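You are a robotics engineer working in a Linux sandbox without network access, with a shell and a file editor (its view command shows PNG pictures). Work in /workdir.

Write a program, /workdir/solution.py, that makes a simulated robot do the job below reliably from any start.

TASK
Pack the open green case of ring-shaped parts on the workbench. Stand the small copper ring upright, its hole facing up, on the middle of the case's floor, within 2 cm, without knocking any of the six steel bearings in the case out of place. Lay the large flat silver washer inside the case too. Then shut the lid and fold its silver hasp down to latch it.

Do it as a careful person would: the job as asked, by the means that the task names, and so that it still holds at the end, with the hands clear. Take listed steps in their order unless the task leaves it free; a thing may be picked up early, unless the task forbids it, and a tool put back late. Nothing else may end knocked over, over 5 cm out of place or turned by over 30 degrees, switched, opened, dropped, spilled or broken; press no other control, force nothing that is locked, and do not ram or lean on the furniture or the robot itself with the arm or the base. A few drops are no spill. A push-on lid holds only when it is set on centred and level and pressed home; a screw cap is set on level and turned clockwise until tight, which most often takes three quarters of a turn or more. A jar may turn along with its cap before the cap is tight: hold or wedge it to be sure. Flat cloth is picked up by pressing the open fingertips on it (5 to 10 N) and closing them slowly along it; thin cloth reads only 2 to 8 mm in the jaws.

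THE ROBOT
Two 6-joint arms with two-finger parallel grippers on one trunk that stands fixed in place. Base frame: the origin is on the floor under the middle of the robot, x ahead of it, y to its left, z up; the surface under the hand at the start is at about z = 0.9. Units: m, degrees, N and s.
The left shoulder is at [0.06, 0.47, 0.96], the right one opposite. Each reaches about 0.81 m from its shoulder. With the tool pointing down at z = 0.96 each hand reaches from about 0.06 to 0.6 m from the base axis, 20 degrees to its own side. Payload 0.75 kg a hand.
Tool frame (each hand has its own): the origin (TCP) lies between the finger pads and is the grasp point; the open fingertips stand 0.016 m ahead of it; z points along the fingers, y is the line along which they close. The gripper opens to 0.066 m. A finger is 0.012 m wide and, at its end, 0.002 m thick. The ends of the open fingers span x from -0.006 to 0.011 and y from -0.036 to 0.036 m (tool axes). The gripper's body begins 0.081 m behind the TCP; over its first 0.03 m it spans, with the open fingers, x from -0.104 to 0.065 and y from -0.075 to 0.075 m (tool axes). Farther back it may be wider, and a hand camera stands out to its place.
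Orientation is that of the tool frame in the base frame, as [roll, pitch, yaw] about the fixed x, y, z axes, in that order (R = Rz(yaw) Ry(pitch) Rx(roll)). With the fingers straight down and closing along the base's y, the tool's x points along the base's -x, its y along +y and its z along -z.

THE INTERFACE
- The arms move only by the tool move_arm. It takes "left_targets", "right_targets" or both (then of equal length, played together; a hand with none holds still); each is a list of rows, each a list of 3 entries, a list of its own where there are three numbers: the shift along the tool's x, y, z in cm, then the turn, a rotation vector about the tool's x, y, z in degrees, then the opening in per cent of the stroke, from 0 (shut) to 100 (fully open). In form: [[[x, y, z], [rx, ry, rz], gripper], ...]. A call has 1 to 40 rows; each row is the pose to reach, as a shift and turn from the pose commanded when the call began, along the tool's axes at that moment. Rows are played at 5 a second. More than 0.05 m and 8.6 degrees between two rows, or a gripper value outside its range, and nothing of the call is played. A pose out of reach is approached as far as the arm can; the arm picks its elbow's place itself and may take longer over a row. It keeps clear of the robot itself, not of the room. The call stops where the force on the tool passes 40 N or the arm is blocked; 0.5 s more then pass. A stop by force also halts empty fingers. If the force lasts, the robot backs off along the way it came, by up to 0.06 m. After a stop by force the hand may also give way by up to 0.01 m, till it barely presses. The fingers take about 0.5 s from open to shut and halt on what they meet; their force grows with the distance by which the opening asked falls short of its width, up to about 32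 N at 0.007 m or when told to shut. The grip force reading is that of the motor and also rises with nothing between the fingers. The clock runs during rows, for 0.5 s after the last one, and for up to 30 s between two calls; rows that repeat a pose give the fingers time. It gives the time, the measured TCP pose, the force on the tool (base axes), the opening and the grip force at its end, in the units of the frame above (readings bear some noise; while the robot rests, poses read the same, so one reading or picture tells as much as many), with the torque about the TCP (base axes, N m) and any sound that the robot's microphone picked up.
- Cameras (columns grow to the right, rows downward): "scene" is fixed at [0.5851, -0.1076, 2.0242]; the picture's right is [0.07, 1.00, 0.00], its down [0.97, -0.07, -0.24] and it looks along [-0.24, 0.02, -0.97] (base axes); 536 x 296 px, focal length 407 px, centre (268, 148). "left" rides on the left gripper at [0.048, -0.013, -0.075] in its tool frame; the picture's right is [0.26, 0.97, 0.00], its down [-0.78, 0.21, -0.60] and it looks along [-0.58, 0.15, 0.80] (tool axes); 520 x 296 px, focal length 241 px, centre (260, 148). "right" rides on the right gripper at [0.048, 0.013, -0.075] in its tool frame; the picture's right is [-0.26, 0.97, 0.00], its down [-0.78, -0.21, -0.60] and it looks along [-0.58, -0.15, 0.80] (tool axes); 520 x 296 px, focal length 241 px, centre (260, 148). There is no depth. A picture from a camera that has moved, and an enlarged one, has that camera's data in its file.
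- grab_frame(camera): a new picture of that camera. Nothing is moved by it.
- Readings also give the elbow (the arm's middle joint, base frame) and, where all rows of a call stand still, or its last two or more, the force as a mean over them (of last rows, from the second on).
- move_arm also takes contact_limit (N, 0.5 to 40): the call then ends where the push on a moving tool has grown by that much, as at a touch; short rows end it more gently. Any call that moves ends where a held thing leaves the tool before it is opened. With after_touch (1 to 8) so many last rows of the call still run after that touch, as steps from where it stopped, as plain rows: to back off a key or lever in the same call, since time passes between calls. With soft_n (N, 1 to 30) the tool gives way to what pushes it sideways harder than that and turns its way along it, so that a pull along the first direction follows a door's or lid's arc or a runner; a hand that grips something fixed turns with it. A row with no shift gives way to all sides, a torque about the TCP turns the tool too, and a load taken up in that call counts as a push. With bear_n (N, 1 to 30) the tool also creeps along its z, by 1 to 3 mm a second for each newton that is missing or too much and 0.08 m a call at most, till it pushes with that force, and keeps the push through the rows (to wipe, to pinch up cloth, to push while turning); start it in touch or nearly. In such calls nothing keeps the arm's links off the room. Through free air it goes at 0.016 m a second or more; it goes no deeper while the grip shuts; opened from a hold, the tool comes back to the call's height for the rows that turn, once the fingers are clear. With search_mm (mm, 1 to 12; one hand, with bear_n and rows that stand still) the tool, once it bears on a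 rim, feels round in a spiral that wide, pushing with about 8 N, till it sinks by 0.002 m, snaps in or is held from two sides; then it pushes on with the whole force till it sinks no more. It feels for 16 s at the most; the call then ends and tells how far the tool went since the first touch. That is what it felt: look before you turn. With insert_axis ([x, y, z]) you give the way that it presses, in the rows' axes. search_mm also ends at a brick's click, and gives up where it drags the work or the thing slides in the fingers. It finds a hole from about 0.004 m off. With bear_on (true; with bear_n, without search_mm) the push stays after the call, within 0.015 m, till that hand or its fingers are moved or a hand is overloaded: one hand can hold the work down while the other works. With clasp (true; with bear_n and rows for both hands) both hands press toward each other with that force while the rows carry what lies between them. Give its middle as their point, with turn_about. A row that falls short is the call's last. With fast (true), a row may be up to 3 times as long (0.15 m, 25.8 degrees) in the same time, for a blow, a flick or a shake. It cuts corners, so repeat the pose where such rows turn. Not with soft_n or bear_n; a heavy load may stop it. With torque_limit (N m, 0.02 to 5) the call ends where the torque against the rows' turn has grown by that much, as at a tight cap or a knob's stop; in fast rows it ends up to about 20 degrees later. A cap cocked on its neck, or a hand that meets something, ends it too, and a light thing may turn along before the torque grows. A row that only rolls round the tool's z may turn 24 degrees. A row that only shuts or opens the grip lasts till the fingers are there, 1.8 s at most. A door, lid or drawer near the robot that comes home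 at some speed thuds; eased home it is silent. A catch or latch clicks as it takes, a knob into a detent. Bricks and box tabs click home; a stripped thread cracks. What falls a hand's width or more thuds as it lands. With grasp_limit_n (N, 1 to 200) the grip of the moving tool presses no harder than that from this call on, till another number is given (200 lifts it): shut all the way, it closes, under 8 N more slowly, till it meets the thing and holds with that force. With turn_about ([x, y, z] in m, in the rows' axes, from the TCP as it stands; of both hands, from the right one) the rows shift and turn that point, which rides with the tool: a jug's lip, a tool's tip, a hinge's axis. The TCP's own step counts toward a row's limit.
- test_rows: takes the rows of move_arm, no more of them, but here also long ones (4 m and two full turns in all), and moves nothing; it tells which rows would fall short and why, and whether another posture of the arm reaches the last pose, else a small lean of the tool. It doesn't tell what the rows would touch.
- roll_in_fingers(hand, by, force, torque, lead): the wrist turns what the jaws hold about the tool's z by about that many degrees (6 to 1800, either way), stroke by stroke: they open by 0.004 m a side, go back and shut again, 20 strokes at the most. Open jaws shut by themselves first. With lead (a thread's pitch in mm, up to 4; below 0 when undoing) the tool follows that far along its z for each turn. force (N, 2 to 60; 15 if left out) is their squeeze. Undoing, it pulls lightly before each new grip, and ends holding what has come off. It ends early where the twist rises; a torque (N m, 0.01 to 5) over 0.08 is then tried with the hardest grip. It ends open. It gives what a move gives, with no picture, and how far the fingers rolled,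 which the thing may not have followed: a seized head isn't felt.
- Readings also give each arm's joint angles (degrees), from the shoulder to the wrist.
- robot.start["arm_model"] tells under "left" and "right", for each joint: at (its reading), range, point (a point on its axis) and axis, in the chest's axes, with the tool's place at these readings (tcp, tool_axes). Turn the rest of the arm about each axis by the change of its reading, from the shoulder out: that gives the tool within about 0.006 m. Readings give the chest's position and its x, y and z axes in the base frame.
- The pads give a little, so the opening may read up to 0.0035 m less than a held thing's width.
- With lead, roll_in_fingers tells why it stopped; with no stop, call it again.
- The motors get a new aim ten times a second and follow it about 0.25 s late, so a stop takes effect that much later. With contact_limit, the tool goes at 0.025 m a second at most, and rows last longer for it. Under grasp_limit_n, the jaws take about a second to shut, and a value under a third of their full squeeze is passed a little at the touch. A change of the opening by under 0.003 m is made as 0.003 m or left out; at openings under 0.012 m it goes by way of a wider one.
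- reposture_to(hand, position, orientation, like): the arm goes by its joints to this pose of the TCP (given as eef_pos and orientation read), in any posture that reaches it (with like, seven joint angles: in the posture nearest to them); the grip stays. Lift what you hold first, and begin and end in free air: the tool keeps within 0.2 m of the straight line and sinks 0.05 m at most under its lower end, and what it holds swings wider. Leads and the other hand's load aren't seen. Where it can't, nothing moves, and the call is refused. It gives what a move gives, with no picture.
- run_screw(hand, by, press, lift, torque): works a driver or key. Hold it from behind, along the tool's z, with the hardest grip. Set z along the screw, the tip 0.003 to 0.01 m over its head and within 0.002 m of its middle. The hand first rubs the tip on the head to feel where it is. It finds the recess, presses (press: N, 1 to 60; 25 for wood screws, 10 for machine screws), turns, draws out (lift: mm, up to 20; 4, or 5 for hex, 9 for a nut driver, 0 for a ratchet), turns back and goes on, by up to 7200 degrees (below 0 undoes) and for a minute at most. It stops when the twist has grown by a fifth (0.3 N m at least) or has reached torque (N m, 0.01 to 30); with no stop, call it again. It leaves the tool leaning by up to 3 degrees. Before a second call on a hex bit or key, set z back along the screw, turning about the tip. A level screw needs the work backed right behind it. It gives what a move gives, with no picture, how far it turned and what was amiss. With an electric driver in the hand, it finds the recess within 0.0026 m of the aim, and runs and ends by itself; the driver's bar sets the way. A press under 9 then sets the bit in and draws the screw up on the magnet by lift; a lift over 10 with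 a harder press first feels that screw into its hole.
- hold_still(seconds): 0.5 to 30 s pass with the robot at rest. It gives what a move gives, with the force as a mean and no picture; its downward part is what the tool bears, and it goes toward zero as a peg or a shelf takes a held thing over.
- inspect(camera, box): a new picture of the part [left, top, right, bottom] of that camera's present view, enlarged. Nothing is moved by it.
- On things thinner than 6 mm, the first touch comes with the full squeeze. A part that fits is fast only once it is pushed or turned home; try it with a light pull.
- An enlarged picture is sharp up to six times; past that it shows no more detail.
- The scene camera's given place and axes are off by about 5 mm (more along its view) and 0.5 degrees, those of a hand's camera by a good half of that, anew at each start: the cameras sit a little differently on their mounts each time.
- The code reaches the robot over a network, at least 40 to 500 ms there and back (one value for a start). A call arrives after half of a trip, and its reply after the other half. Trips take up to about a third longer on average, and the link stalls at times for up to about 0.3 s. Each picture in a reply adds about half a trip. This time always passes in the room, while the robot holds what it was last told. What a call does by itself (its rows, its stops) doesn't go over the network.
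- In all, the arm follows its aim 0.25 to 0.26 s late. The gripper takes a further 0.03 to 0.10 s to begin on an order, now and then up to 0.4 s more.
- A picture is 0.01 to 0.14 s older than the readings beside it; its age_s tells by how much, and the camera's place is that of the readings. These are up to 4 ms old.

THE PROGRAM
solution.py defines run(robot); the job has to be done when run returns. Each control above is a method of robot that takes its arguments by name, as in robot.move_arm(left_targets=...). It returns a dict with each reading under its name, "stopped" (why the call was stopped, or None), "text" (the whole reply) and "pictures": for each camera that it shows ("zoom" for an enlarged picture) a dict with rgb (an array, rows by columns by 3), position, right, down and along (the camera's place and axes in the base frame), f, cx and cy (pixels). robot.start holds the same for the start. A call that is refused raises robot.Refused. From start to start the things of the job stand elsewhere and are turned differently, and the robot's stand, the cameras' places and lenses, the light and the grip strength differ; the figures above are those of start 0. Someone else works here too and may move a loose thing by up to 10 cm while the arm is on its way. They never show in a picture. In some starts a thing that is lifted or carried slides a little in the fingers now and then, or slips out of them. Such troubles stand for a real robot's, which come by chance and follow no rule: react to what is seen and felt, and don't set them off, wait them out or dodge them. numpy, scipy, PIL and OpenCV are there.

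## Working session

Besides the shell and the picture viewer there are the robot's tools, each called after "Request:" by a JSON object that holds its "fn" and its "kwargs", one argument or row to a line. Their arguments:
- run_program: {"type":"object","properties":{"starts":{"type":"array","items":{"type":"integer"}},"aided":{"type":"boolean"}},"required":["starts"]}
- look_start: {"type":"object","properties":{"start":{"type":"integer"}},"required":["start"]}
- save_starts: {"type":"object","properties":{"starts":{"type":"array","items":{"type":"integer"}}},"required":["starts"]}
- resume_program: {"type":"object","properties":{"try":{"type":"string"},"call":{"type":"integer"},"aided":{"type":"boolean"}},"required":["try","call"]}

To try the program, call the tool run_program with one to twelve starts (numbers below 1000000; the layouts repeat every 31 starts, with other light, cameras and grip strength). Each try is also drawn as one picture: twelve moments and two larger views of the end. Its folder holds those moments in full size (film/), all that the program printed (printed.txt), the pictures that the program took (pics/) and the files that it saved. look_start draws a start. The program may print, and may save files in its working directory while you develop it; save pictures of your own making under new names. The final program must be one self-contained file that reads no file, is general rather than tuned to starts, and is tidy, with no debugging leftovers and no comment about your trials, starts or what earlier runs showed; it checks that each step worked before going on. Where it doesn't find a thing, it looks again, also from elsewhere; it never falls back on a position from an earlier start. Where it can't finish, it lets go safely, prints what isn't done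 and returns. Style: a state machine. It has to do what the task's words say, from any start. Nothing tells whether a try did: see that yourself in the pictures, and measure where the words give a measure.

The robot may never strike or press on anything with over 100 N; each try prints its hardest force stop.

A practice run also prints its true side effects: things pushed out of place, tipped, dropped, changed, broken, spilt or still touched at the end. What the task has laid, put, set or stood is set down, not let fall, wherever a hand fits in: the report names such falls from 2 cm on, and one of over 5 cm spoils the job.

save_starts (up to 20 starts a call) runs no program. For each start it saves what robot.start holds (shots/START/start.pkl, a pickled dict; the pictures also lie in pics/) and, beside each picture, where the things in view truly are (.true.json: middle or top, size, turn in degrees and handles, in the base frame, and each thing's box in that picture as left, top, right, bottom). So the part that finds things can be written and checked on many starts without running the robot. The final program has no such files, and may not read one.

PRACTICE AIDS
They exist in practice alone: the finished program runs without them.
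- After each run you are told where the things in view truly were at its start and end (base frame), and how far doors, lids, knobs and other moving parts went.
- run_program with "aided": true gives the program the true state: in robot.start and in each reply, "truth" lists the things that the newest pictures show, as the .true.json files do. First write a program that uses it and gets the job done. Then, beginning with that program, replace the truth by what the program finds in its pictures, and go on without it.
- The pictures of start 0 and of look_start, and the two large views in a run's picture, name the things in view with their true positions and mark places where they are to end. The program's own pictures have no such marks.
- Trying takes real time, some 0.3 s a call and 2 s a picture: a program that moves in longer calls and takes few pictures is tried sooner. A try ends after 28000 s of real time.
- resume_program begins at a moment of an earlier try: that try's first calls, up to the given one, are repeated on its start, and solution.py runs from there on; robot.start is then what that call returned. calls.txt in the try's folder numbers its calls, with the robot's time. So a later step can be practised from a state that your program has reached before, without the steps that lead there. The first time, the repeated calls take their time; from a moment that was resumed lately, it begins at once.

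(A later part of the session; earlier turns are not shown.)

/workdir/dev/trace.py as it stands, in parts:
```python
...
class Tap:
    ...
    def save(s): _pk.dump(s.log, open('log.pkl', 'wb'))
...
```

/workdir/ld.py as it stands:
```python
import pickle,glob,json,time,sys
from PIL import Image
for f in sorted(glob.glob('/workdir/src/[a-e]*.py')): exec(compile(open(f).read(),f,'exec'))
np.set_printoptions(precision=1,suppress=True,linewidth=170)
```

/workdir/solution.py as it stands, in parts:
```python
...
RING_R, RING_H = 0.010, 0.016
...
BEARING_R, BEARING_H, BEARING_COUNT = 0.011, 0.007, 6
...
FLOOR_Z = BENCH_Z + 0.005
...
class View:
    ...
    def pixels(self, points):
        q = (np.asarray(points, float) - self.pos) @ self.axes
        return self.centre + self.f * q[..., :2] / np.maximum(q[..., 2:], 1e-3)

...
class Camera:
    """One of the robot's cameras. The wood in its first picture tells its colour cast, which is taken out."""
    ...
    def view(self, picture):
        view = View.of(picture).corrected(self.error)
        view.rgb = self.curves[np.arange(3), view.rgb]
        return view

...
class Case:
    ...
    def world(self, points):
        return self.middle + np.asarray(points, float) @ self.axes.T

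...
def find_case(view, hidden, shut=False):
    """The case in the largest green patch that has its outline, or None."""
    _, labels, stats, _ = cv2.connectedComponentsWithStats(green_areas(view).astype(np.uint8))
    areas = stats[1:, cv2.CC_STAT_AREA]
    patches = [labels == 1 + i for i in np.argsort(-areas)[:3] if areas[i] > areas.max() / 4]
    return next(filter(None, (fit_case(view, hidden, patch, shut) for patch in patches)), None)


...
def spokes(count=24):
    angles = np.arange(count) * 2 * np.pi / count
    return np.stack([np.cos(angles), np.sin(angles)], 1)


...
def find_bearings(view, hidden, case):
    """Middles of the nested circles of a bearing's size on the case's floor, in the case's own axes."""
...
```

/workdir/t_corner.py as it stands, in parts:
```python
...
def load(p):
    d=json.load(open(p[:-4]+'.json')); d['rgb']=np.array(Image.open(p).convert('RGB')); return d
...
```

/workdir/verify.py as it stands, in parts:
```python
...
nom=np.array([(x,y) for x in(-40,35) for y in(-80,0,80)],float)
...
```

Request:
{"fn": "run_program", "kwargs": {
  "starts": [253689,212833,227869,273131,248643,266252,247560,284358,214394,207668]
}}

```text
start 253689: the program ran to its end; ended at 219 s after 146 calls; force stops 0; side effects: none; picture: runs/054_start253689/film.png
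truly, at the start (base frame, m): copper ferrule middle [0.45, -0.225, 0.908], turned 18.0 degrees; bearing case top [0.45, 0.1, 0.905], turned -90.0 degrees; ball bearing middle [0.41, 0.1, 0.908], turned -87.0 degrees; ball bearing middle [0.485, 0.1, 0.908], turned -95.0 degrees; fender washer middle [0.519, 0.272, 0.901], turned -103.0 degrees; bearing case lid middle [0.57, 0.099, 1.027], turned to 110.0 degrees (shut 0.0, open 110.0); bearing case hasp middle [0.606, 0.1, 1.125], turned to 80.0 degrees (shut 0.0, open 80.0); brass knob middle [0.4, -0.23, 0.913], turned 0.0 degrees; moisture meter switch middle [0.577, 0.471, 0.93], slid to -0.0 (shut 0.0, open 0.012); cordless driver chuck middle [0.63, 0.326, 1.094], turned to -0.0 degrees (shut 0.0, open 360.0); moisture meter middle [0.569, 0.518, 0.913], turned 100.0 degrees; ball bearing middle [0.41, 0.18, 0.908], turned -93.0 degrees; walnut serving board middle [0.63, -0.51, 0.91], turned 90.0 degrees; ball bearing middle [0.485, 0.18, 0.908], turned -95.0 degrees; cordless driver trigger middle [0.684, 0.316, 1.051], slid to -0.0 (shut 0.0, open 0.008); cordless driver direction switch middle [0.691, 0.319, 1.07], slid to 0.0 (shut 0.0, open 0.008)
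truly, at the end (base frame, m): bearing case lid middle [0.453, 0.102, 0.954], turned to -0.0 degrees (shut 0.0, open 110.0); bearing case hasp middle [0.364, 0.103, 0.94], turned to -0.0 degrees (shut 0.0, open 80.0); brass knob middle [0.4, -0.23, 0.913], turned 0.0 degrees; moisture meter switch middle [0.577, 0.471, 0.93], slid to -0.0 (shut 0.0, open 0.012); moisture meter middle [0.569, 0.518, 0.913], turned 100.0 degrees; cordless driver chuck middle [0.63, 0.326, 1.094], turned to -0.0 degrees (shut 0.0, open 360.0)
truly, parts that move: bearing case lid turns from 0 (shut) to 110 (open) degrees: 110 at the start, -0 to 110 on the way, -0 at the end; bearing case hasp turns from 0 (shut) to 80 (open) degrees: 80 at the start, -0 to 80 on the way, -0 at the end; moisture meter switch slides from 0 (shut) to 12 (open) mm: -0 at the start, -0 to -0 on the way, -0 at the end; cordless driver chuck turns from 0 (shut) to 360 (open) degrees: -0 at the start, -0 to -0 on the way, -0 at the end; cordless driver trigger slides from 0 (shut) to 8 (open) mm: -0 at the start, -0 to -0 on the way, -0 at the end; cordless driver direction switch slides from 0 (shut) to 8 (open) mm: 0 at the start, 0 to 0 on the way, 0 at the end; south top bench drawer slides from 0 (shut) to 380 (open) mm: -0 at the start, -0 to -0 on the way, -0 at the end; centre top bench drawer slides from 0 (shut) to 380 (open) mm: 0 at the start, 0 to 0 on the way, 0 at the end
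Done: the ring and the washer are in the case, the lid is shut and the hasp is latched.

start 212833: the program ran to its end; ended at 217 s after 134 calls; force stops 0; side effects: none; picture: runs/054_start212833/film.png
truly, at the start (base frame, m): bearing case top [0.45, 0.1, 0.905], turned -90.0 degrees; ball bearing middle [0.41, 0.1, 0.908], turned -87.0 degrees; ball bearing middle [0.485, 0.1, 0.908], turned -95.0 degrees; fender washer middle [0.539, 0.393, 0.901], turned 54.0 degrees; bearing case lid middle [0.57, 0.099, 1.027], turned to 110.0 degrees (shut 0.0, open 110.0); bearing case hasp middle [0.606, 0.1, 1.125], turned to 80.0 degrees (shut 0.0, open 80.0); moisture meter switch middle [0.577, 0.471, 0.93], slid to -0.0 (shut 0.0, open 0.012); brass knob middle [0.4, -0.23, 0.913], turned 0.0 degrees; cordless driver chuck middle [0.63, 0.326, 1.094], turned to -0.0 degrees (shut 0.0, open 360.0); moisture meter middle [0.569, 0.518, 0.913], turned 100.0 degrees; ball bearing middle [0.41, 0.18, 0.908], turned -93.0 degrees; walnut serving board middle [0.63, -0.51, 0.91], turned 90.0 degrees; ball bearing middle [0.485, 0.18, 0.908], turned -95.0 degrees; cordless driver direction switch middle [0.691, 0.319, 1.07], slid to 0.0 (shut 0.0, open 0.008); south top bench drawer middle [0.479, -0.385, 0.77], slid to -0.0 (shut 0.0, open 0.38); north top bench drawer middle [0.479, 0.595, 0.77], slid to 0.0 (shut 0.0, open 0.38)
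truly, at the end (base frame, m): bearing case lid middle [0.448, 0.101, 0.954], turned to -0.0 degrees (shut 0.0, open 110.0); bearing case hasp middle [0.36, 0.101, 0.94], turned to -0.0 degrees (shut 0.0, open 80.0); brass knob middle [0.4, -0.23, 0.913], turned 0.0 degrees; moisture meter switch middle [0.577, 0.471, 0.93], slid to -0.0 (shut 0.0, open 0.012); moisture meter middle [0.569, 0.518, 0.913], turned 100.0 degrees
truly, parts that move: bearing case lid turns from 0 (shut) to 110 (open) degrees: 110 at the start, -0 to 110 on the way, -0 at the end; bearing case hasp turns from 0 (shut) to 80 (open) degrees: 80 at the start, -0 to 80 on the way, -0 at the end; moisture meter switch slides from 0 (shut) to 12 (open) mm: -0 at the start, -0 to -0 on the way, -0 at the end; cordless driver chuck turns from 0 (shut) to 360 (open) degrees: -0 at the start, -0 to -0 on the way, -0 at the end; cordless driver direction switch slides from 0 (shut) to 8 (open) mm: 0 at the start, 0 to 0 on the way, 0 at the end; south top bench drawer slides from 0 (shut) to 380 (open) mm: -0 at the start, -0 to -0 on the way, -0 at the end; north top bench drawer slides from 0 (shut) to 380 (open) mm: 0 at the start, 0 to 0 on the way, 0 at the end; centre top bench drawer slides from 0 (shut) to 380 (open) mm: 0 at the start, 0 to 0 on the way, 0 at the end
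Done: the ring and the washer are in the case, the lid is shut and the hasp is latched.

start 227869: the program ran to its end; ended at 237 s after 127 calls; force stops 0; side effects: none; picture: runs/054_start227869/film.png
truly, at the start (base frame, m): copper ferrule middle [0.36, -0.217, 0.908], turned -121.0 degrees; bearing case top [0.45, 0.1, 0.905], turned -90.0 degrees; ball bearing middle [0.41, 0.1, 0.908], turned -87.0 degrees; ball bearing middle [0.485, 0.1, 0.908], turned -95.0 degrees; fender washer middle [0.507, 0.389, 0.901], turned 83.0 degrees; bearing case lid middle [0.57, 0.099, 1.027], turned to 110.0 degrees (shut 0.0, open 110.0); bearing case hasp middle [0.606, 0.1, 1.125], turned to 80.0 degrees (shut 0.0, open 80.0); brass knob middle [0.4, -0.23, 0.913], turned 0.0 degrees; moisture meter switch middle [0.577, 0.471, 0.93], slid to -0.0 (shut 0.0, open 0.012); cordless driver chuck middle [0.63, 0.326, 1.094], turned to -0.0 degrees (shut 0.0, open 360.0); moisture meter middle [0.569, 0.518, 0.913], turned 100.0 degrees; ball bearing middle [0.41, 0.18, 0.908], turned -93.0 degrees; walnut serving board middle [0.63, -0.51, 0.91], turned 90.0 degrees; ball bearing middle [0.485, 0.18, 0.908], turned -95.0 degrees; cordless driver trigger middle [0.684, 0.316, 1.051], slid to -0.0 (shut 0.0, open 0.008)
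truly, at the end (base frame, m): bearing case lid middle [0.451, 0.101, 0.954], turned to -0.0 degrees (shut 0.0, open 110.0); bearing case hasp middle [0.363, 0.102, 0.94], turned to -0.0 degrees (shut 0.0, open 80.0); brass knob middle [0.4, -0.23, 0.913], turned 0.0 degrees; moisture meter switch middle [0.577, 0.471, 0.93], slid to -0.0 (shut 0.0, open 0.012); moisture meter middle [0.569, 0.518, 0.913], turned 100.0 degrees; cordless driver chuck middle [0.63, 0.326, 1.094], turned to -0.0 degrees (shut 0.0, open 360.0)
truly, parts that move: bearing case lid turns from 0 (shut) to 110 (open) degrees: 110 at the start, -0 to 110 on the way, -0 at the end; bearing case hasp turns from 0 (shut) to 80 (open) degrees: 80 at the start, -0 to 80 on the way, -0 at the end; moisture meter switch slides from 0 (shut) to 12 (open) mm: -0 at the start, -0 to -0 on the way, -0 at the end; cordless driver chuck turns from 0 (shut) to 360 (open) degrees: -0 at the start, -0 to -0 on the way, -0 at the end; cordless driver trigger slides from 0 (shut) to 8 (open) mm: -0 at the start, -0 to -0 on the way, -0 at the end; old nail slides from 0 (shut) to 25 (open) mm: 16 at the start, 16 to 16 on the way, 16 at the end; started nail slides from 0 (shut) to 25 (open) mm: 0 at the start, 0 to 0 on the way, 0 at the end; centre top bench drawer slides from 0 (shut) to 380 (open) mm: 0 at the start, 0 to 0 on the way, 0 at the end
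Done: the ring and the washer are in the case, the lid is shut and the hasp is latched.

start 273131: the program ran to its end; ended at 182 s after 115 calls; force stops 0; side effects: none; picture: runs/054_start273131/film.png
truly, at the start (base frame, m): copper ferrule middle [0.463, -0.2, 0.908], turned 174.0 degrees; bearing case top [0.45, 0.05, 0.905], turned -90.0 degrees; ball bearing middle [0.41, 0.05, 0.908], turned -87.0 degrees; ball bearing middle [0.485, 0.05, 0.908], turned -95.0 degrees; fender washer middle [0.383, 0.297, 0.901], turned -163.0 degrees; bearing case lid middle [0.57, 0.049, 1.027], turned to 110.0 degrees (shut 0.0, open 110.0); bearing case hasp middle [0.606, 0.05, 1.125], turned to 80.0 degrees (shut 0.0, open 80.0); brass knob middle [0.4, -0.28, 0.913], turned 0.0 degrees; moisture meter switch middle [0.577, 0.421, 0.93], slid to -0.0 (shut 0.0, open 0.012); moisture meter middle [0.569, 0.468, 0.913], turned 100.0 degrees; started nail middle [0.62, -0.35, 0.975], slid to 0.0 (shut 0.0, open 0.025); cordless driver chuck middle [0.63, 0.276, 1.094], turned to -0.0 degrees (shut 0.0, open 360.0); walnut serving board middle [0.63, -0.56, 0.91], turned 90.0 degrees; south top bench drawer middle [0.479, -0.435, 0.77], slid to -0.0 (shut 0.0, open 0.38); bar clamp middle [0.6, 0.759, 0.912], turned 0.0 degrees; north top bench drawer middle [0.479, 0.545, 0.77], slid to 0.0 (shut 0.0, open 0.38)
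truly, at the end (base frame, m): bearing case lid middle [0.45, 0.052, 0.954], turned to -0.0 degrees (shut 0.0, open 110.0); bearing case hasp middle [0.362, 0.052, 0.94], turned to -0.0 degrees (shut 0.0, open 80.0); brass knob middle [0.4, -0.28, 0.913], turned 0.0 degrees; moisture meter switch middle [0.577, 0.421, 0.93], slid to -0.0 (shut 0.0, open 0.012); moisture meter middle [0.569, 0.468, 0.913], turned 100.0 degrees
truly, parts that move: bearing case lid turns from 0 (shut) to 110 (open) degrees: 110 at the start, -0 to 110 on the way, -0 at the end; bearing case hasp turns from 0 (shut) to 80 (open) degrees: 80 at the start, -0 to 80 on the way, -0 at the end; moisture meter switch slides from 0 (shut) to 12 (open) mm: -0 at the start, -0 to -0 on the way, -0 at the end; started nail slides from 0 (shut) to 25 (open) mm: 0 at the start, 0 to 0 on the way, 0 at the end; cordless driver chuck turns from 0 (shut) to 360 (open) degrees: -0 at the start, -0 to -0 on the way, -0 at the end; south top bench drawer slides from 0 (shut) to 380 (open) mm: -0 at the start, -0 to -0 on the way, -0 at the end; north top bench drawer slides from 0 (shut) to 380 (open) mm: 0 at the start, 0 to 0 on the way, 0 at the end; centre top bench drawer slides from 0 (shut) to 380 (open) mm: 0 at the start, 0 to 0 on the way, 0 at the end
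Done: the ring and the washer are in the case, the lid is shut and the hasp is latched.

start 248643: the program ran to its end; ended at 224 s after 130 calls; force stops 0; side effects: none; picture: runs/054_start248643/film.png
truly, at the start (base frame, m): copper ferrule middle [0.441, -0.244, 0.908], turned 173.0 degrees; bearing case top [0.45, 0.1, 0.905], turned -90.0 degrees; ball bearing middle [0.41, 0.1, 0.908], turned -87.0 degrees; ball bearing middle [0.485, 0.1, 0.908], turned -95.0 degrees; fender washer middle [0.314, 0.378, 0.901], turned 103.0 degrees; bearing case lid middle [0.57, 0.099, 1.027], turned to 110.0 degrees (shut 0.0, open 110.0); bearing case hasp middle [0.606, 0.1, 1.125], turned to 80.0 degrees (shut 0.0, open 80.0); brass knob middle [0.4, -0.23, 0.913], turned 0.0 degrees; moisture meter switch middle [0.577, 0.471, 0.93], slid to -0.0 (shut 0.0, open 0.012); cordless driver chuck middle [0.63, 0.326, 1.094], turned to -0.0 degrees (shut 0.0, open 360.0); moisture meter middle [0.569, 0.518, 0.913], turned 100.0 degrees; ball bearing middle [0.41, 0.18, 0.908], turned -93.0 degrees; walnut serving board middle [0.63, -0.51, 0.91], turned 90.0 degrees; ball bearing middle [0.485, 0.18, 0.908], turned -95.0 degrees; cordless driver trigger middle [0.684, 0.316, 1.051], slid to -0.0 (shut 0.0, open 0.008); north top bench drawer middle [0.479, 0.595, 0.77], slid to 0.0 (shut 0.0, open 0.38)
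truly, at the end (base frame, m): bearing case lid middle [0.451, 0.102, 0.954], turned to -0.0 degrees (shut 0.0, open 110.0); bearing case hasp middle [0.363, 0.103, 0.94], turned to -0.0 degrees (shut 0.0, open 80.0); brass knob middle [0.4, -0.23, 0.913], turned 0.0 degrees; moisture meter switch middle [0.577, 0.471, 0.93], slid to -0.0 (shut 0.0, open 0.012); moisture meter middle [0.569, 0.518, 0.913], turned 100.0 degrees; cordless driver chuck middle [0.63, 0.326, 1.094], turned to -0.0 degrees (shut 0.0, open 360.0)
truly, parts that move: bearing case lid turns from 0 (shut) to 110 (open) degrees: 110 at the start, -0 to 110 on the way, -0 at the end; bearing case hasp turns from 0 (shut) to 80 (open) degrees: 80 at the start, -0 to 80 on the way, -0 at the end; moisture meter switch slides from 0 (shut) to 12 (open) mm: -0 at the start, -0 to -0 on the way, -0 at the end; cordless driver chuck turns from 0 (shut) to 360 (open) degrees: -0 at the start, -0 to -0 on the way, -0 at the end; cordless driver trigger slides from 0 (shut) to 8 (open) mm: -0 at the start, -0 to -0 on the way, -0 at the end; north top bench drawer slides from 0 (shut) to 380 (open) mm: 0 at the start, 0 to 0 on the way, 0 at the end; centre top bench drawer slides from 0 (shut) to 380 (open) mm: 0 at the start, 0 to 0 on the way, 0 at the end; started nail slides from 0 (shut) to 25 (open) mm: 0 at the start, 0 to 0 on the way, 0 at the end
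Done: the ring and the washer are in the case, the lid is shut and the hasp is latched.

start 266252: the program ran to its end; ended at 241 s after 132 calls; force stops 0; side effects: none; picture: runs/054_start266252/film.png
truly, at the start (base frame, m): bearing case top [0.45, -0.05, 0.905], turned -90.0 degrees; ball bearing middle [0.41, -0.05, 0.908], turned -87.0 degrees; ball bearing middle [0.485, -0.05, 0.908], turned -95.0 degrees; fender washer middle [0.339, 0.24, 0.901], turned 91.0 degrees; bearing case lid middle [0.57, -0.051, 1.027], turned to 110.0 degrees (shut 0.0, open 110.0); bearing case hasp middle [0.606, -0.05, 1.125], turned to 80.0 degrees (shut 0.0, open 80.0); brass knob middle [0.4, -0.38, 0.913], turned 0.0 degrees; started nail middle [0.62, -0.45, 0.975], slid to 0.0 (shut 0.0, open 0.025); bar clamp middle [0.6, 0.659, 0.912], turned 0.0 degrees; moisture meter middle [0.569, 0.368, 0.913], turned 100.0 degrees; moisture meter switch middle [0.577, 0.321, 0.93], slid to -0.0 (shut 0.0, open 0.012); bar clamp jaw middle [0.555, 0.656, 0.912], slid to -0.0 (shut 0.0, open 0.16); shelf beam middle [0.62, -0.37, 0.93], turned 90.0 degrees; bar clamp pad middle [0.547, 0.69, 0.912], slid to 0.0 (shut 0.0, open 0.024); north top bench drawer middle [0.479, 0.445, 0.77], slid to 0.0 (shut 0.0, open 0.38); ball bearing middle [0.41, -0.13, 0.908], turned -95.0 degrees
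truly, at the end (base frame, m): bearing case lid middle [0.452, -0.048, 0.954], turned to -0.0 degrees (shut 0.0, open 110.0); bearing case hasp middle [0.363, -0.048, 0.94], turned to -0.0 degrees (shut 0.0, open 80.0); brass knob middle [0.4, -0.38, 0.913], turned 0.0 degrees; moisture meter middle [0.569, 0.368, 0.913], turned 100.0 degrees
truly, parts that move: bearing case lid turns from 0 (shut) to 110 (open) degrees: 110 at the start, -0 to 110 on the way, -0 at the end; bearing case hasp turns from 0 (shut) to 80 (open) degrees: 80 at the start, -0 to 80 on the way, -0 at the end; started nail slides from 0 (shut) to 25 (open) mm: 0 at the start, 0 to 0 on the way, 0 at the end; moisture meter switch slides from 0 (shut) to 12 (open) mm: -0 at the start, -0 to -0 on the way, -0 at the end; bar clamp jaw slides from 0 (shut) to 160 (open) mm: -0 at the start, -0 to -0 on the way, -0 at the end; bar clamp pad slides from 0 (shut) to 24 (open) mm: 0 at the start, 0 to 0 on the way, 0 at the end; north top bench drawer slides from 0 (shut) to 380 (open) mm: 0 at the start, 0 to 0 on the way, 0 at the end; cordless driver chuck turns from 0 (shut) to 360 (open) degrees: -0 at the start, -0 to -0 on the way, -0 at the end
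Done: the ring and the washer are in the case, the lid is shut and the hasp is latched.

start 247560: the program ran to its end; ended at 187 s after 125 calls; force stops 0; side effects: none; picture: runs/054_start247560/film.png
truly, at the start (base frame, m): copper ferrule middle [0.381, -0.182, 0.908], turned 163.0 degrees; bearing case top [0.45, 0.05, 0.905], turned -90.0 degrees; ball bearing middle [0.41, 0.05, 0.908], turned -87.0 degrees; ball bearing middle [0.485, 0.05, 0.908], turned -95.0 degrees; fender washer middle [0.313, 0.307, 0.901], turned -141.0 degrees; bearing case lid middle [0.57, 0.049, 1.027], turned to 110.0 degrees (shut 0.0, open 110.0); bearing case hasp middle [0.606, 0.05, 1.125], turned to 80.0 degrees (shut 0.0, open 80.0); brass knob middle [0.4, -0.28, 0.913], turned 0.0 degrees; moisture meter switch middle [0.577, 0.421, 0.93], slid to -0.0 (shut 0.0, open 0.012); moisture meter middle [0.569, 0.468, 0.913], turned 100.0 degrees; started nail middle [0.62, -0.35, 0.975], slid to 0.0 (shut 0.0, open 0.025); cordless driver chuck middle [0.63, 0.276, 1.094], turned to -0.0 degrees (shut 0.0, open 360.0); walnut serving board middle [0.63, -0.56, 0.91], turned 90.0 degrees; bar clamp middle [0.6, 0.759, 0.912], turned 0.0 degrees; ball bearing middle [0.41, 0.13, 0.908], turned -93.0 degrees; shelf beam middle [0.62, -0.27, 0.93], turned 90.0 degrees
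truly, at the end (base frame, m): bearing case lid middle [0.451, 0.052, 0.954], turned to -0.0 degrees (shut 0.0, open 110.0); bearing case hasp middle [0.362, 0.052, 0.94], turned to -0.0 degrees (shut 0.0, open 80.0); brass knob middle [0.4, -0.28, 0.913], turned 0.0 degrees; moisture meter switch middle [0.577, 0.421, 0.93], slid to -0.0 (shut 0.0, open 0.012); moisture meter middle [0.569, 0.468, 0.913], turned 100.0 degrees
truly, parts that move: bearing case lid turns from 0 (shut) to 110 (open) degrees: 110 at the start, -0 to 110 on the way, -0 at the end; bearing case hasp turns from 0 (shut) to 80 (open) degrees: 80 at the start, -0 to 80 on the way, -0 at the end; moisture meter switch slides from 0 (shut) to 12 (open) mm: -0 at the start, -0 to -0 on the way, -0 at the end; started nail slides from 0 (shut) to 25 (open) mm: 0 at the start, 0 to 0 on the way, 0 at the end; cordless driver chuck turns from 0 (shut) to 360 (open) degrees: -0 at the start, -0 to -0 on the way, -0 at the end; centre top bench drawer slides from 0 (shut) to 380 (open) mm: 0 at the start, 0 to 0 on the way, 0 at the end; old nail slides from 0 (shut) to 25 (open) mm: 16 at the start, 16 to 16 on the way, 16 at the end
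Done: the ring and the washer are in the case, the lid is shut and the hasp is latched.

start 284358: the program ran to its end; ended at 190 s after 114 calls; force stops 0; side effects: none; picture: runs/054_start284358/film.png
truly, at the start (base frame, m): copper ferrule middle [0.334, -0.174, 0.908], turned 178.0 degrees; bearing case top [0.45, 0.05, 0.905], turned -90.0 degrees; ball bearing middle [0.41, 0.05, 0.908], turned -87.0 degrees; ball bearing middle [0.485, 0.05, 0.908], turned -95.0 degrees; fender washer middle [0.42, 0.312, 0.901], turned -30.0 degrees; bearing case lid middle [0.57, 0.049, 1.027], turned to 110.0 degrees (shut 0.0, open 110.0); bearing case hasp middle [0.606, 0.05, 1.125], turned to 80.0 degrees (shut 0.0, open 80.0); brass knob middle [0.4, -0.28, 0.913], turned 0.0 degrees; moisture meter switch middle [0.577, 0.421, 0.93], slid to -0.0 (shut 0.0, open 0.012); moisture meter middle [0.569, 0.468, 0.913], turned 100.0 degrees; cordless driver chuck middle [0.63, 0.276, 1.094], turned to -0.0 degrees (shut 0.0, open 360.0); started nail middle [0.62, -0.35, 0.975], slid to 0.0 (shut 0.0, open 0.025); walnut serving board middle [0.63, -0.56, 0.91], turned 90.0 degrees; bar clamp middle [0.6, 0.759, 0.912], turned 0.0 degrees; ball bearing middle [0.41, 0.13, 0.908], turned -93.0 degrees; shelf beam middle [0.62, -0.27, 0.93], turned 90.0 degrees
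truly, at the end (base frame, m): bearing case lid middle [0.45, 0.052, 0.954], turned to -0.0 degrees (shut 0.0, open 110.0); bearing case hasp middle [0.362, 0.052, 0.94], turned to -0.0 degrees (shut 0.0, open 80.0); brass knob middle [0.4, -0.28, 0.913], turned 0.0 degrees; moisture meter switch middle [0.577, 0.421, 0.93], slid to -0.0 (shut 0.0, open 0.012); moisture meter middle [0.569, 0.468, 0.913], turned 100.0 degrees
truly, parts that move: bearing case lid turns from 0 (shut) to 110 (open) degrees: 110 at the start, -0 to 110 on the way, -0 at the end; bearing case hasp turns from 0 (shut) to 80 (open) degrees: 80 at the start, -0 to 80 on the way, -0 at the end; moisture meter switch slides from 0 (shut) to 12 (open) mm: -0 at the start, -0 to -0 on the way, -0 at the end; cordless driver chuck turns from 0 (shut) to 360 (open) degrees: -0 at the start, -0 to -0 on the way, -0 at the end; started nail slides from 0 (shut) to 25 (open) mm: 0 at the start, 0 to 0 on the way, 0 at the end; old nail slides from 0 (shut) to 25 (open) mm: 16 at the start, 16 to 16 on the way, 16 at the end
Done: the ring and the washer are in the case, the lid is shut and the hasp is latched.

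start 214394: the program ran to its end; ended at 204 s after 134 calls; force stops 0; side effects: none; picture: runs/054_start214394/film.png
truly, at the start (base frame, m): copper ferrule middle [0.39, -0.113, 0.908], turned -94.0 degrees; bearing case top [0.45, 0.1, 0.905], turned -90.0 degrees; ball bearing middle [0.41, 0.1, 0.908], turned -87.0 degrees; ball bearing middle [0.485, 0.1, 0.908], turned -95.0 degrees; fender washer middle [0.427, 0.359, 0.901], turned 134.0 degrees; bearing case lid middle [0.57, 0.099, 1.027], turned to 110.0 degrees (shut 0.0, open 110.0); bearing case hasp middle [0.606, 0.1, 1.125], turned to 80.0 degrees (shut 0.0, open 80.0); brass knob middle [0.4, -0.23, 0.913], turned 0.0 degrees; moisture meter switch middle [0.577, 0.471, 0.93], slid to -0.0 (shut 0.0, open 0.012); cordless driver chuck middle [0.63, 0.326, 1.094], turned to -0.0 degrees (shut 0.0, open 360.0); moisture meter middle [0.569, 0.518, 0.913], turned 100.0 degrees; ball bearing middle [0.41, 0.18, 0.908], turned -93.0 degrees; walnut serving board middle [0.63, -0.51, 0.91], turned 90.0 degrees; ball bearing middle [0.485, 0.18, 0.908], turned -95.0 degrees; cordless driver direction switch middle [0.691, 0.319, 1.07], slid to 0.0 (shut 0.0, open 0.008); north top bench drawer middle [0.479, 0.595, 0.77], slid to 0.0 (shut 0.0, open 0.38)
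truly, at the end (base frame, m): bearing case lid middle [0.457, 0.1, 0.954], turned to -0.0 degrees (shut 0.0, open 110.0); bearing case hasp middle [0.369, 0.104, 0.94], turned to -0.0 degrees (shut 0.0, open 80.0); brass knob middle [0.4, -0.23, 0.913], turned 0.0 degrees; moisture meter middle [0.569, 0.518, 0.913], turned 100.0 degrees; cordless driver chuck middle [0.63, 0.326, 1.094], turned to -0.0 degrees (shut 0.0, open 360.0)
truly, parts that move: bearing case lid turns from 0 (shut) to 110 (open) degrees: 110 at the start, -0 to 110 on the way, -0 at the end; bearing case hasp turns from 0 (shut) to 80 (open) degrees: 80 at the start, -0 to 80 on the way, -0 at the end; moisture meter switch slides from 0 (shut) to 12 (open) mm: -0 at the start, -0 to -0 on the way, -0 at the end; cordless driver chuck turns from 0 (shut) to 360 (open) degrees: -0 at the start, -0 to -0 on the way, -0 at the end; cordless driver direction switch slides from 0 (shut) to 8 (open) mm: 0 at the start, 0 to 0 on the way, 0 at the end; north top bench drawer slides from 0 (shut) to 380 (open) mm: 0 at the start, 0 to 0 on the way, 0 at the end; centre top bench drawer slides from 0 (shut) to 380 (open) mm: 0 at the start, 0 to 0 on the way, 0 at the end; old nail slides from 0 (shut) to 25 (open) mm: 16 at the start, 16 to 16 on the way, 16 at the end
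Done: the ring and the washer are in the case, the lid is shut and the hasp is latched.

start 207668: the program ran to its end; ended at 298 s after 163 calls; force stops 0; side effects: none; picture: runs/054_start207668/film.png
truly, at the start (base frame, m): copper ferrule middle [0.293, -0.181, 0.908], turned -7.0 degrees; bearing case top [0.45, 0.05, 0.905], turned -90.0 degrees; ball bearing middle [0.41, 0.05, 0.908], turned -87.0 degrees; ball bearing middle [0.485, 0.05, 0.908], turned -95.0 degrees; fender washer middle [0.427, 0.386, 0.901], turned 43.0 degrees; bearing case lid middle [0.57, 0.049, 1.027], turned to 110.0 degrees (shut 0.0, open 110.0); bearing case hasp middle [0.606, 0.05, 1.125], turned to 80.0 degrees (shut 0.0, open 80.0); brass knob middle [0.4, -0.28, 0.913], turned 0.0 degrees; moisture meter switch middle [0.577, 0.421, 0.93], slid to -0.0 (shut 0.0, open 0.012); moisture meter middle [0.569, 0.468, 0.913], turned 100.0 degrees; started nail middle [0.62, -0.35, 0.975], slid to 0.0 (shut 0.0, open 0.025); cordless driver chuck middle [0.63, 0.276, 1.094], turned to -0.0 degrees (shut 0.0, open 360.0); walnut serving board middle [0.63, -0.56, 0.91], turned 90.0 degrees; bar clamp middle [0.6, 0.759, 0.912], turned 0.0 degrees; ball bearing middle [0.41, 0.13, 0.908], turned -93.0 degrees; shelf beam middle [0.62, -0.27, 0.93], turned 90.0 degrees
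truly, at the end (base frame, m): bearing case lid middle [0.453, 0.052, 0.954], turned to -0.0 degrees (shut 0.0, open 110.0); bearing case hasp middle [0.365, 0.053, 0.94], turned to 0.1 degrees (shut 0.0, open 80.0); brass knob middle [0.4, -0.28, 0.913], turned 0.0 degrees; moisture meter switch middle [0.577, 0.421, 0.93], slid to -0.0 (shut 0.0, open 0.012); moisture meter middle [0.569, 0.468, 0.913], turned 100.0 degrees
truly, parts that move: bearing case lid turns from 0 (shut) to 110 (open) degrees: 110 at the start, -0 to 110 on the way, -0 at the end; bearing case hasp turns from 0 (shut) to 80 (open) degrees: 80 at the start, -0 to 80 on the way, 0.1 at the end; moisture meter switch slides from 0 (shut) to 12 (open) mm: -0 at the start, -0 to -0 on the way, -0 at the end; started nail slides from 0 (shut) to 25 (open) mm: 0 at the start, 0 to 0 on the way, 0 at the end; cordless driver chuck turns from 0 (shut) to 360 (open) degrees: -0 at the start, -0 to -0 on the way, -0 at the end; cordless driver trigger slides from 0 (shut) to 8 (open) mm: -0 at the start, -0 to -0 on the way, -0 at the end; old nail slides from 0 (shut) to 25 (open) mm: 16 at the start, 16 to 16 on the way, 16 at the end; centre top bench drawer slides from 0 (shut) to 380 (open) mm: 0 at the start, 0 to 0 on the way, 0 at the end
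Done: the ring and the washer are in the case, the lid is shut and the hasp is latched.
```

```bash
cd /workdir && python verify.py 054 && md5sum solution.py keep_final_v3.py runs/054_start207668/solution.py && cat runs/05[234]_*/printed.txt | sort | uniq -c && grep -nE "open\(|pickle|truth|import " solution.py
```

```text
Traceback (most recent call last):
  File "/workdir/verify.py", line 23, in <module>
    w=[q for q in find_washers(v,hid,case,case.middle+BENCH_Z*UP,FLOOR_Z,0.15) if case.holds(q.foot)][0]
      ~~~~~~~~~~~~~~~~~~~~~~~~~~~~~~~~~~~~~~~~~~~~~~~~~~~~~~~~~~~~~~~~~~~~~~~~~~~~~~~~~~~~~~~~~~~~~~~^^^
IndexError: list index out of range
```

View /workdir/my/verify_054.png

```text
The path /workdir/my/verify_054.png does not exist. Please provide a valid path.
```

```bash
cd /workdir && python - <<'E'
import glob,json
from PIL import Image,ImageDraw
r='runs/054_start207668/pics/'
f0=json.load(open(r+'000_scene.json'))['f']
zs=[(p,json.load(open(p[:-4]+'.json'))['f']/f0) for p in sorted(glob.glob(r+'*_zoom.png'))]
print([(p[-12:-9],round(m,1)) for p,m in zs])
wide=[i for i,(p,m) in enumerate(zs) if 2.9<m<3.1]
print([zs[i][0][-12:-9] for i in wide])
i=wide[1] if len(wide)>1 else wide[0]
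sel=zs[i-4:i+8]
W=Image.new('RGB',(536*3,296*4))
for k,(p,m) in enumerate(sel):
    im=Image.open(p).convert('RGB').resize((536,296)); ImageDraw.Draw(im).text((4,4),'%s x%.1f'%(p[-12:-9],m),fill=(255,255,0)); W.paste(im,((k%3)*536,(k//3)*296))
W.save('my/f207668.png')
E
```

```text
[('004', 1.8), ('005', 1.8), ('006', 2.7), ('007', 2.7), ('008', 2.7), ('009', 2.7), ('010', 1.8), ('011', 6.0), ('012', 5.9), ('022', 3.0), ('030', 1.8), ('031', 6.0), ('045', 1.8), ('056', 1.8), ('057', 6.0), ('058', 1.8), ('059', 5.9), ('077', 1.8), ('087', 1.8), ('088', 6.0), ('089', 1.8), ('090', 6.0), ('092', 2.7), ('093', 2.7), ('094', 2.7), ('095', 2.7), ('103', 3.0), ('104', 1.8), ('105', 5.9), ('106', 6.0), ('110', 1.8), ('111', 5.9), ('112', 6.0), ('115', 1.8), ('116', 6.0), ('117', 2.7), ('118', 2.7), ('119', 2.7), ('120', 2.7), ('125', 1.8), ('126', 5.9), ('127', 1.8), ('128', 6.0), ('129', 2.7), ('130', 2.7), ('131', 2.7), ('132', 2.7), ('139', 3.0), ('140', 1.8), ('141', 5.9), ('142', 6.0), ('146', 1.8), ('156', 1.8), ('162', 1.8), ('163', 1.8), ('168', 1.8)]
['022', '103', '139']
```

View /workdir/my/f207668.png

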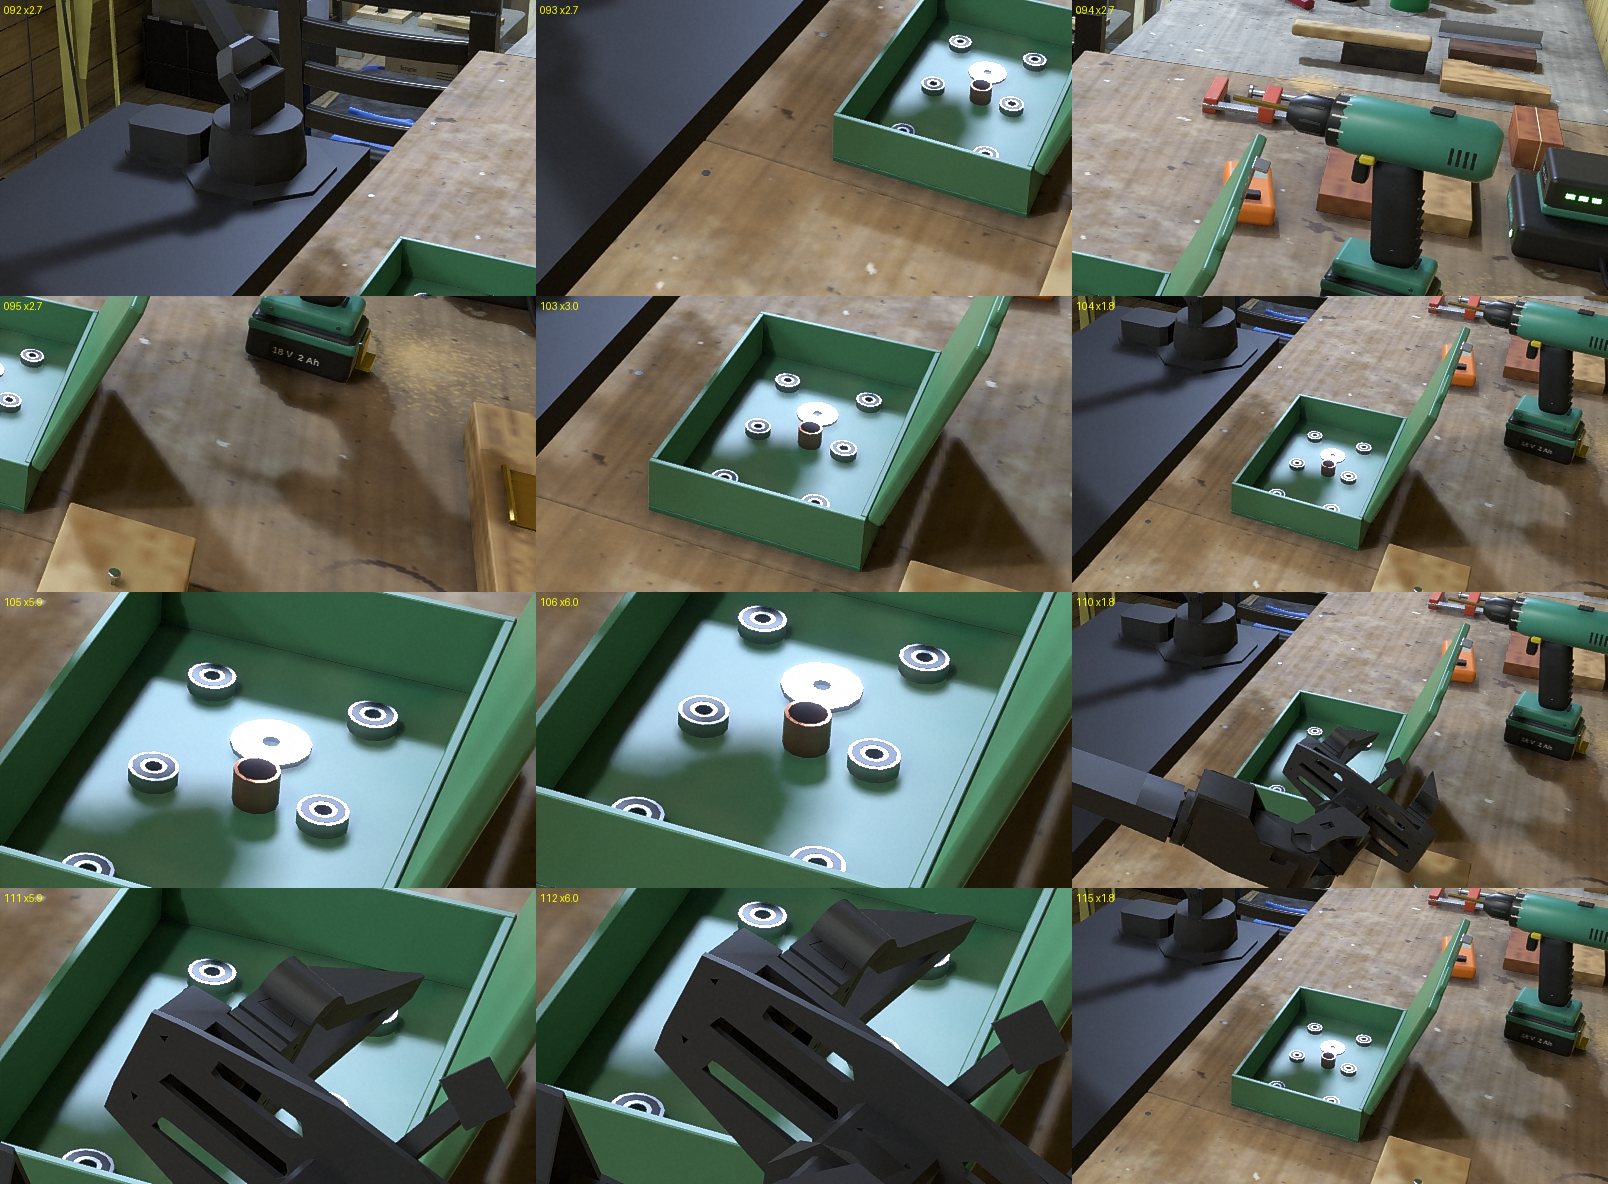

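```bash
cd /workdir && python verify.py '054_start2[1-9]' && cp 'my/verify_054_start2[1-9].png' my/verify_054.png; cat > t_one.py <<'E'
exec(open('/workdir/ld.py').read())
def load(p):
    d=json.load(open(p[:-4]+'.json')); d['rgb']=np.array(Image.open(p).convert('RGB')); return d
class R: pass
run='runs/054_start207668/pics/'; r=R(); r.start={'pictures':{'scene':load(run+'000_scene.png')}}; cam=Camera(r,'scene')
V={n:cam.view(load(run+n+'_zoom.png')) for n in('022','139','140','142')}; hid=np.zeros(V['140'].rgb.shape[:2],bool)
case=find_case(V['140'],hid); nom=np.array([(x,y) for x in(-40,35) for y in(-80,0,80)],float)
b0,b=(np.array(find_bearings(V[n],hid,case))[:6,:2]*1000 for n in('022','139'))
print('before',b0.tolist()); print('after',b.tolist())
near=nom[np.argmin(np.linalg.norm(b0[:,None]-nom,axis=2),1)]; off=np.median(b0-near,0); print('offset',off)
im=cv2.resize(V['142'].rgb,None,fx=2,fy=2)
def circle(xy,rad,z,col):
    P=case.world(np.c_[(np.array(xy)+off)/1000+rad*spokes(48),np.full(48,z)]); cv2.polylines(im,[((V['142'].pixels(P)+0.5)*2).astype(np.int32)],True,col,1)
for q in nom: circle(q,BEARING_R,FLOOR_Z+BEARING_H,(255,0,0))
circle((0,0),RING_R,FLOOR_Z+RING_H,(255,255,0)); circle((0,0),0.02,FLOOR_Z+RING_H,(255,0,255))
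Image.fromarray(im).save('my/f207668b.png')
E
python t_one.py; md5sum solution.py keep_final_v3.py runs/054_start207668/solution.py; cat runs/05[234]_*/printed.txt | sort | uniq -c; grep -nE "open\(|pickle|truth|import " solution.py
```

```text
212833 111 122 ring [3.6 2.9] 5 mm upright washer [-1.7 43. ] bearings 6 off pattern 1.4 moved 3.2
214394 097 107 ring [ 1.8 -0.5] 2 mm upright washer [-1.8 43. ] bearings 6 off pattern 1.4 moved 1.0
227869 108 117 ring [2.7 1. ] 3 mm upright washer [-0.7 44. ] bearings 6 off pattern 1.0 moved 0.0
247560 098 107 ring [ 6.1 -0.8] 6 mm upright washer [-2.2 48. ] bearings 6 off pattern 1.0 moved 1.0
248643 107 117 ring [ 0.1 -2.3] 2 mm upright washer [-1.1 46.5] bearings 6 off pattern 0.5 moved 1.0
253689 121 130 ring [5.1 0.6] 5 mm upright washer [-1.2 47. ] bearings 6 off pattern 1.4 moved 0.0
266252 114 123 ring [0.7 4.9] 5 mm upright washer [  0.8 -47. ] bearings 6 off pattern 0.0 moved 0.0
273131 085 093 ring [2.8 1.1] 3 mm upright washer [-1.2 48.5] bearings 6 off pattern 1.8 moved 2.0
284358 086 095 ring [ 2.6 -1. ] 3 mm upright washer [-0.8 47. ] bearings 6 off pattern 1.0 moved 1.4
before [[32.0, 78.99999999999999], [-43.0, 78.00000000000001], [-41.00000000000001, -4.0000000000000036], [34.0, -3.0000000000000027]]
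after [[32.0, 78.99999999999999], [-41.00000000000001, -5.000000000000004], [-43.0, 77.00000000000001], [0.0, 13.00000000000001], [33.0, -3.0000000000000027], [4.99999999999999, -9.000000000000007]]
offset [-2.  -2.5]
3afd94f95efc4a9b8824f7f170128886  solution.py
3afd94f95efc4a9b8824f7f170128886  keep_final_v3.py
3afd94f95efc4a9b8824f7f170128886  runs/054_start207668/solution.py
     32 Done: the ring and the washer are in the case, the lid is shut and the hasp is latched.
     11 No hand gets at the ring without touching something else.
      1 Not done (it did not work in several tries): stand the ring in the case, lay the washer in the case, shut the lid, latch the hasp
      2 The washer slipped out of the fingers.
6:from dataclasses import dataclass
8:import cv2
9:import numpy as np
10:from scipy.optimize import least_squares
11:from scipy.spatial.transform import Rotation as Rot
```

View /workdir/my/f207668b.png

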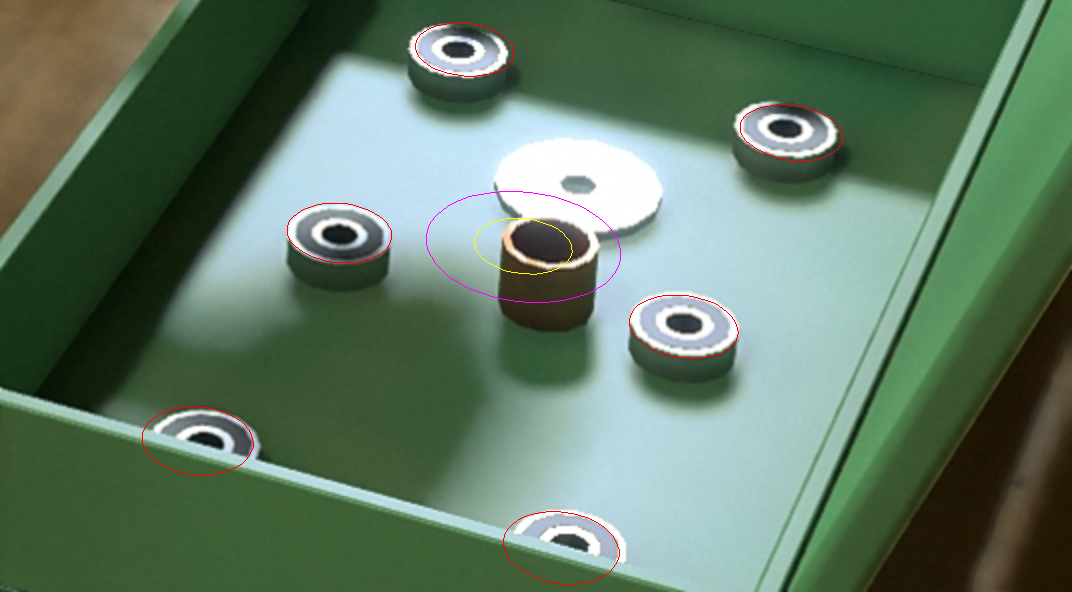

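View /workdir/my/verify_054.png

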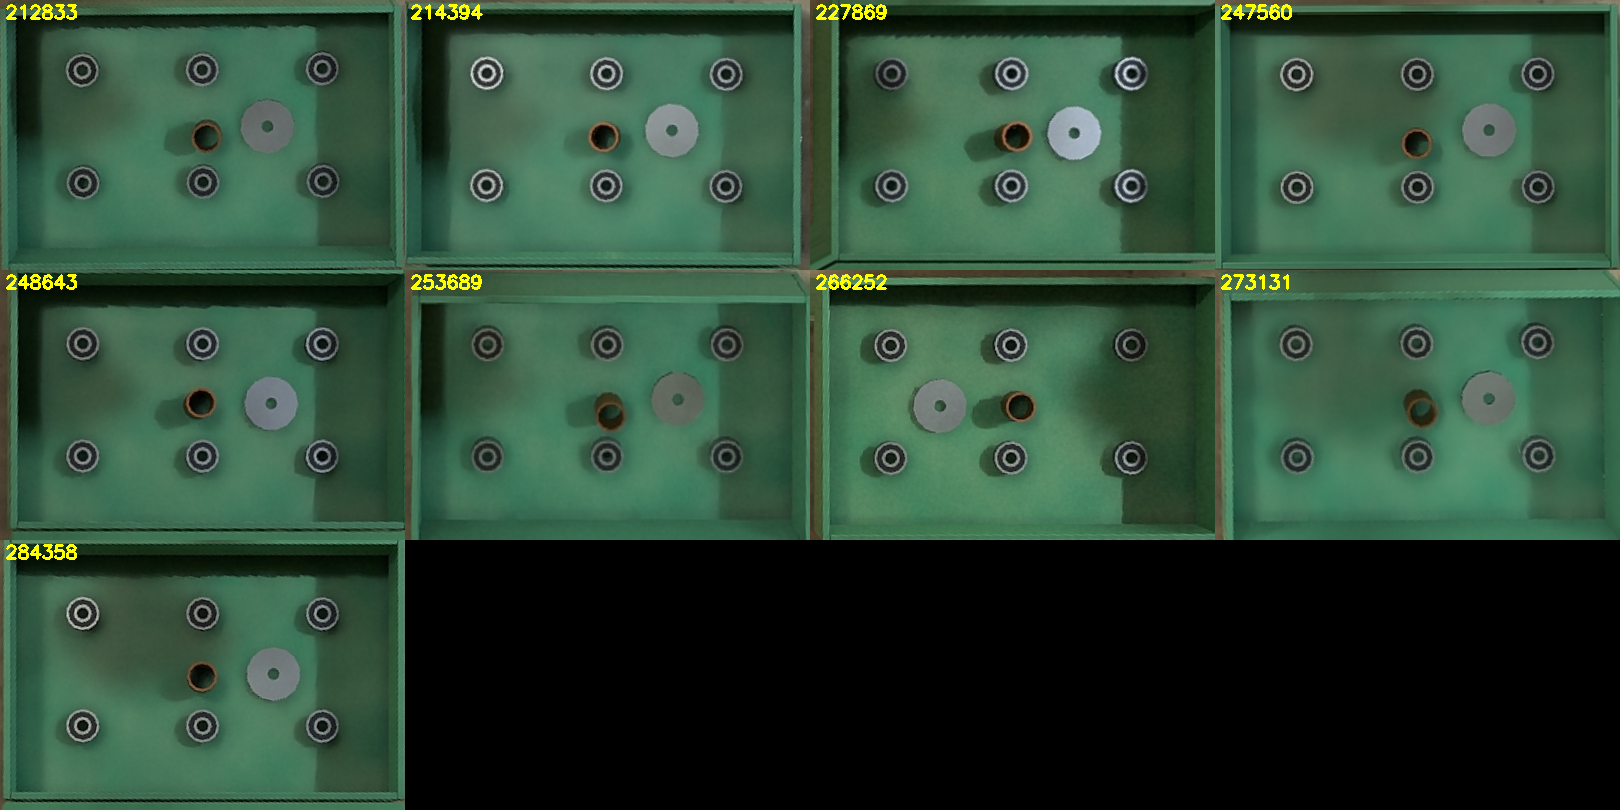

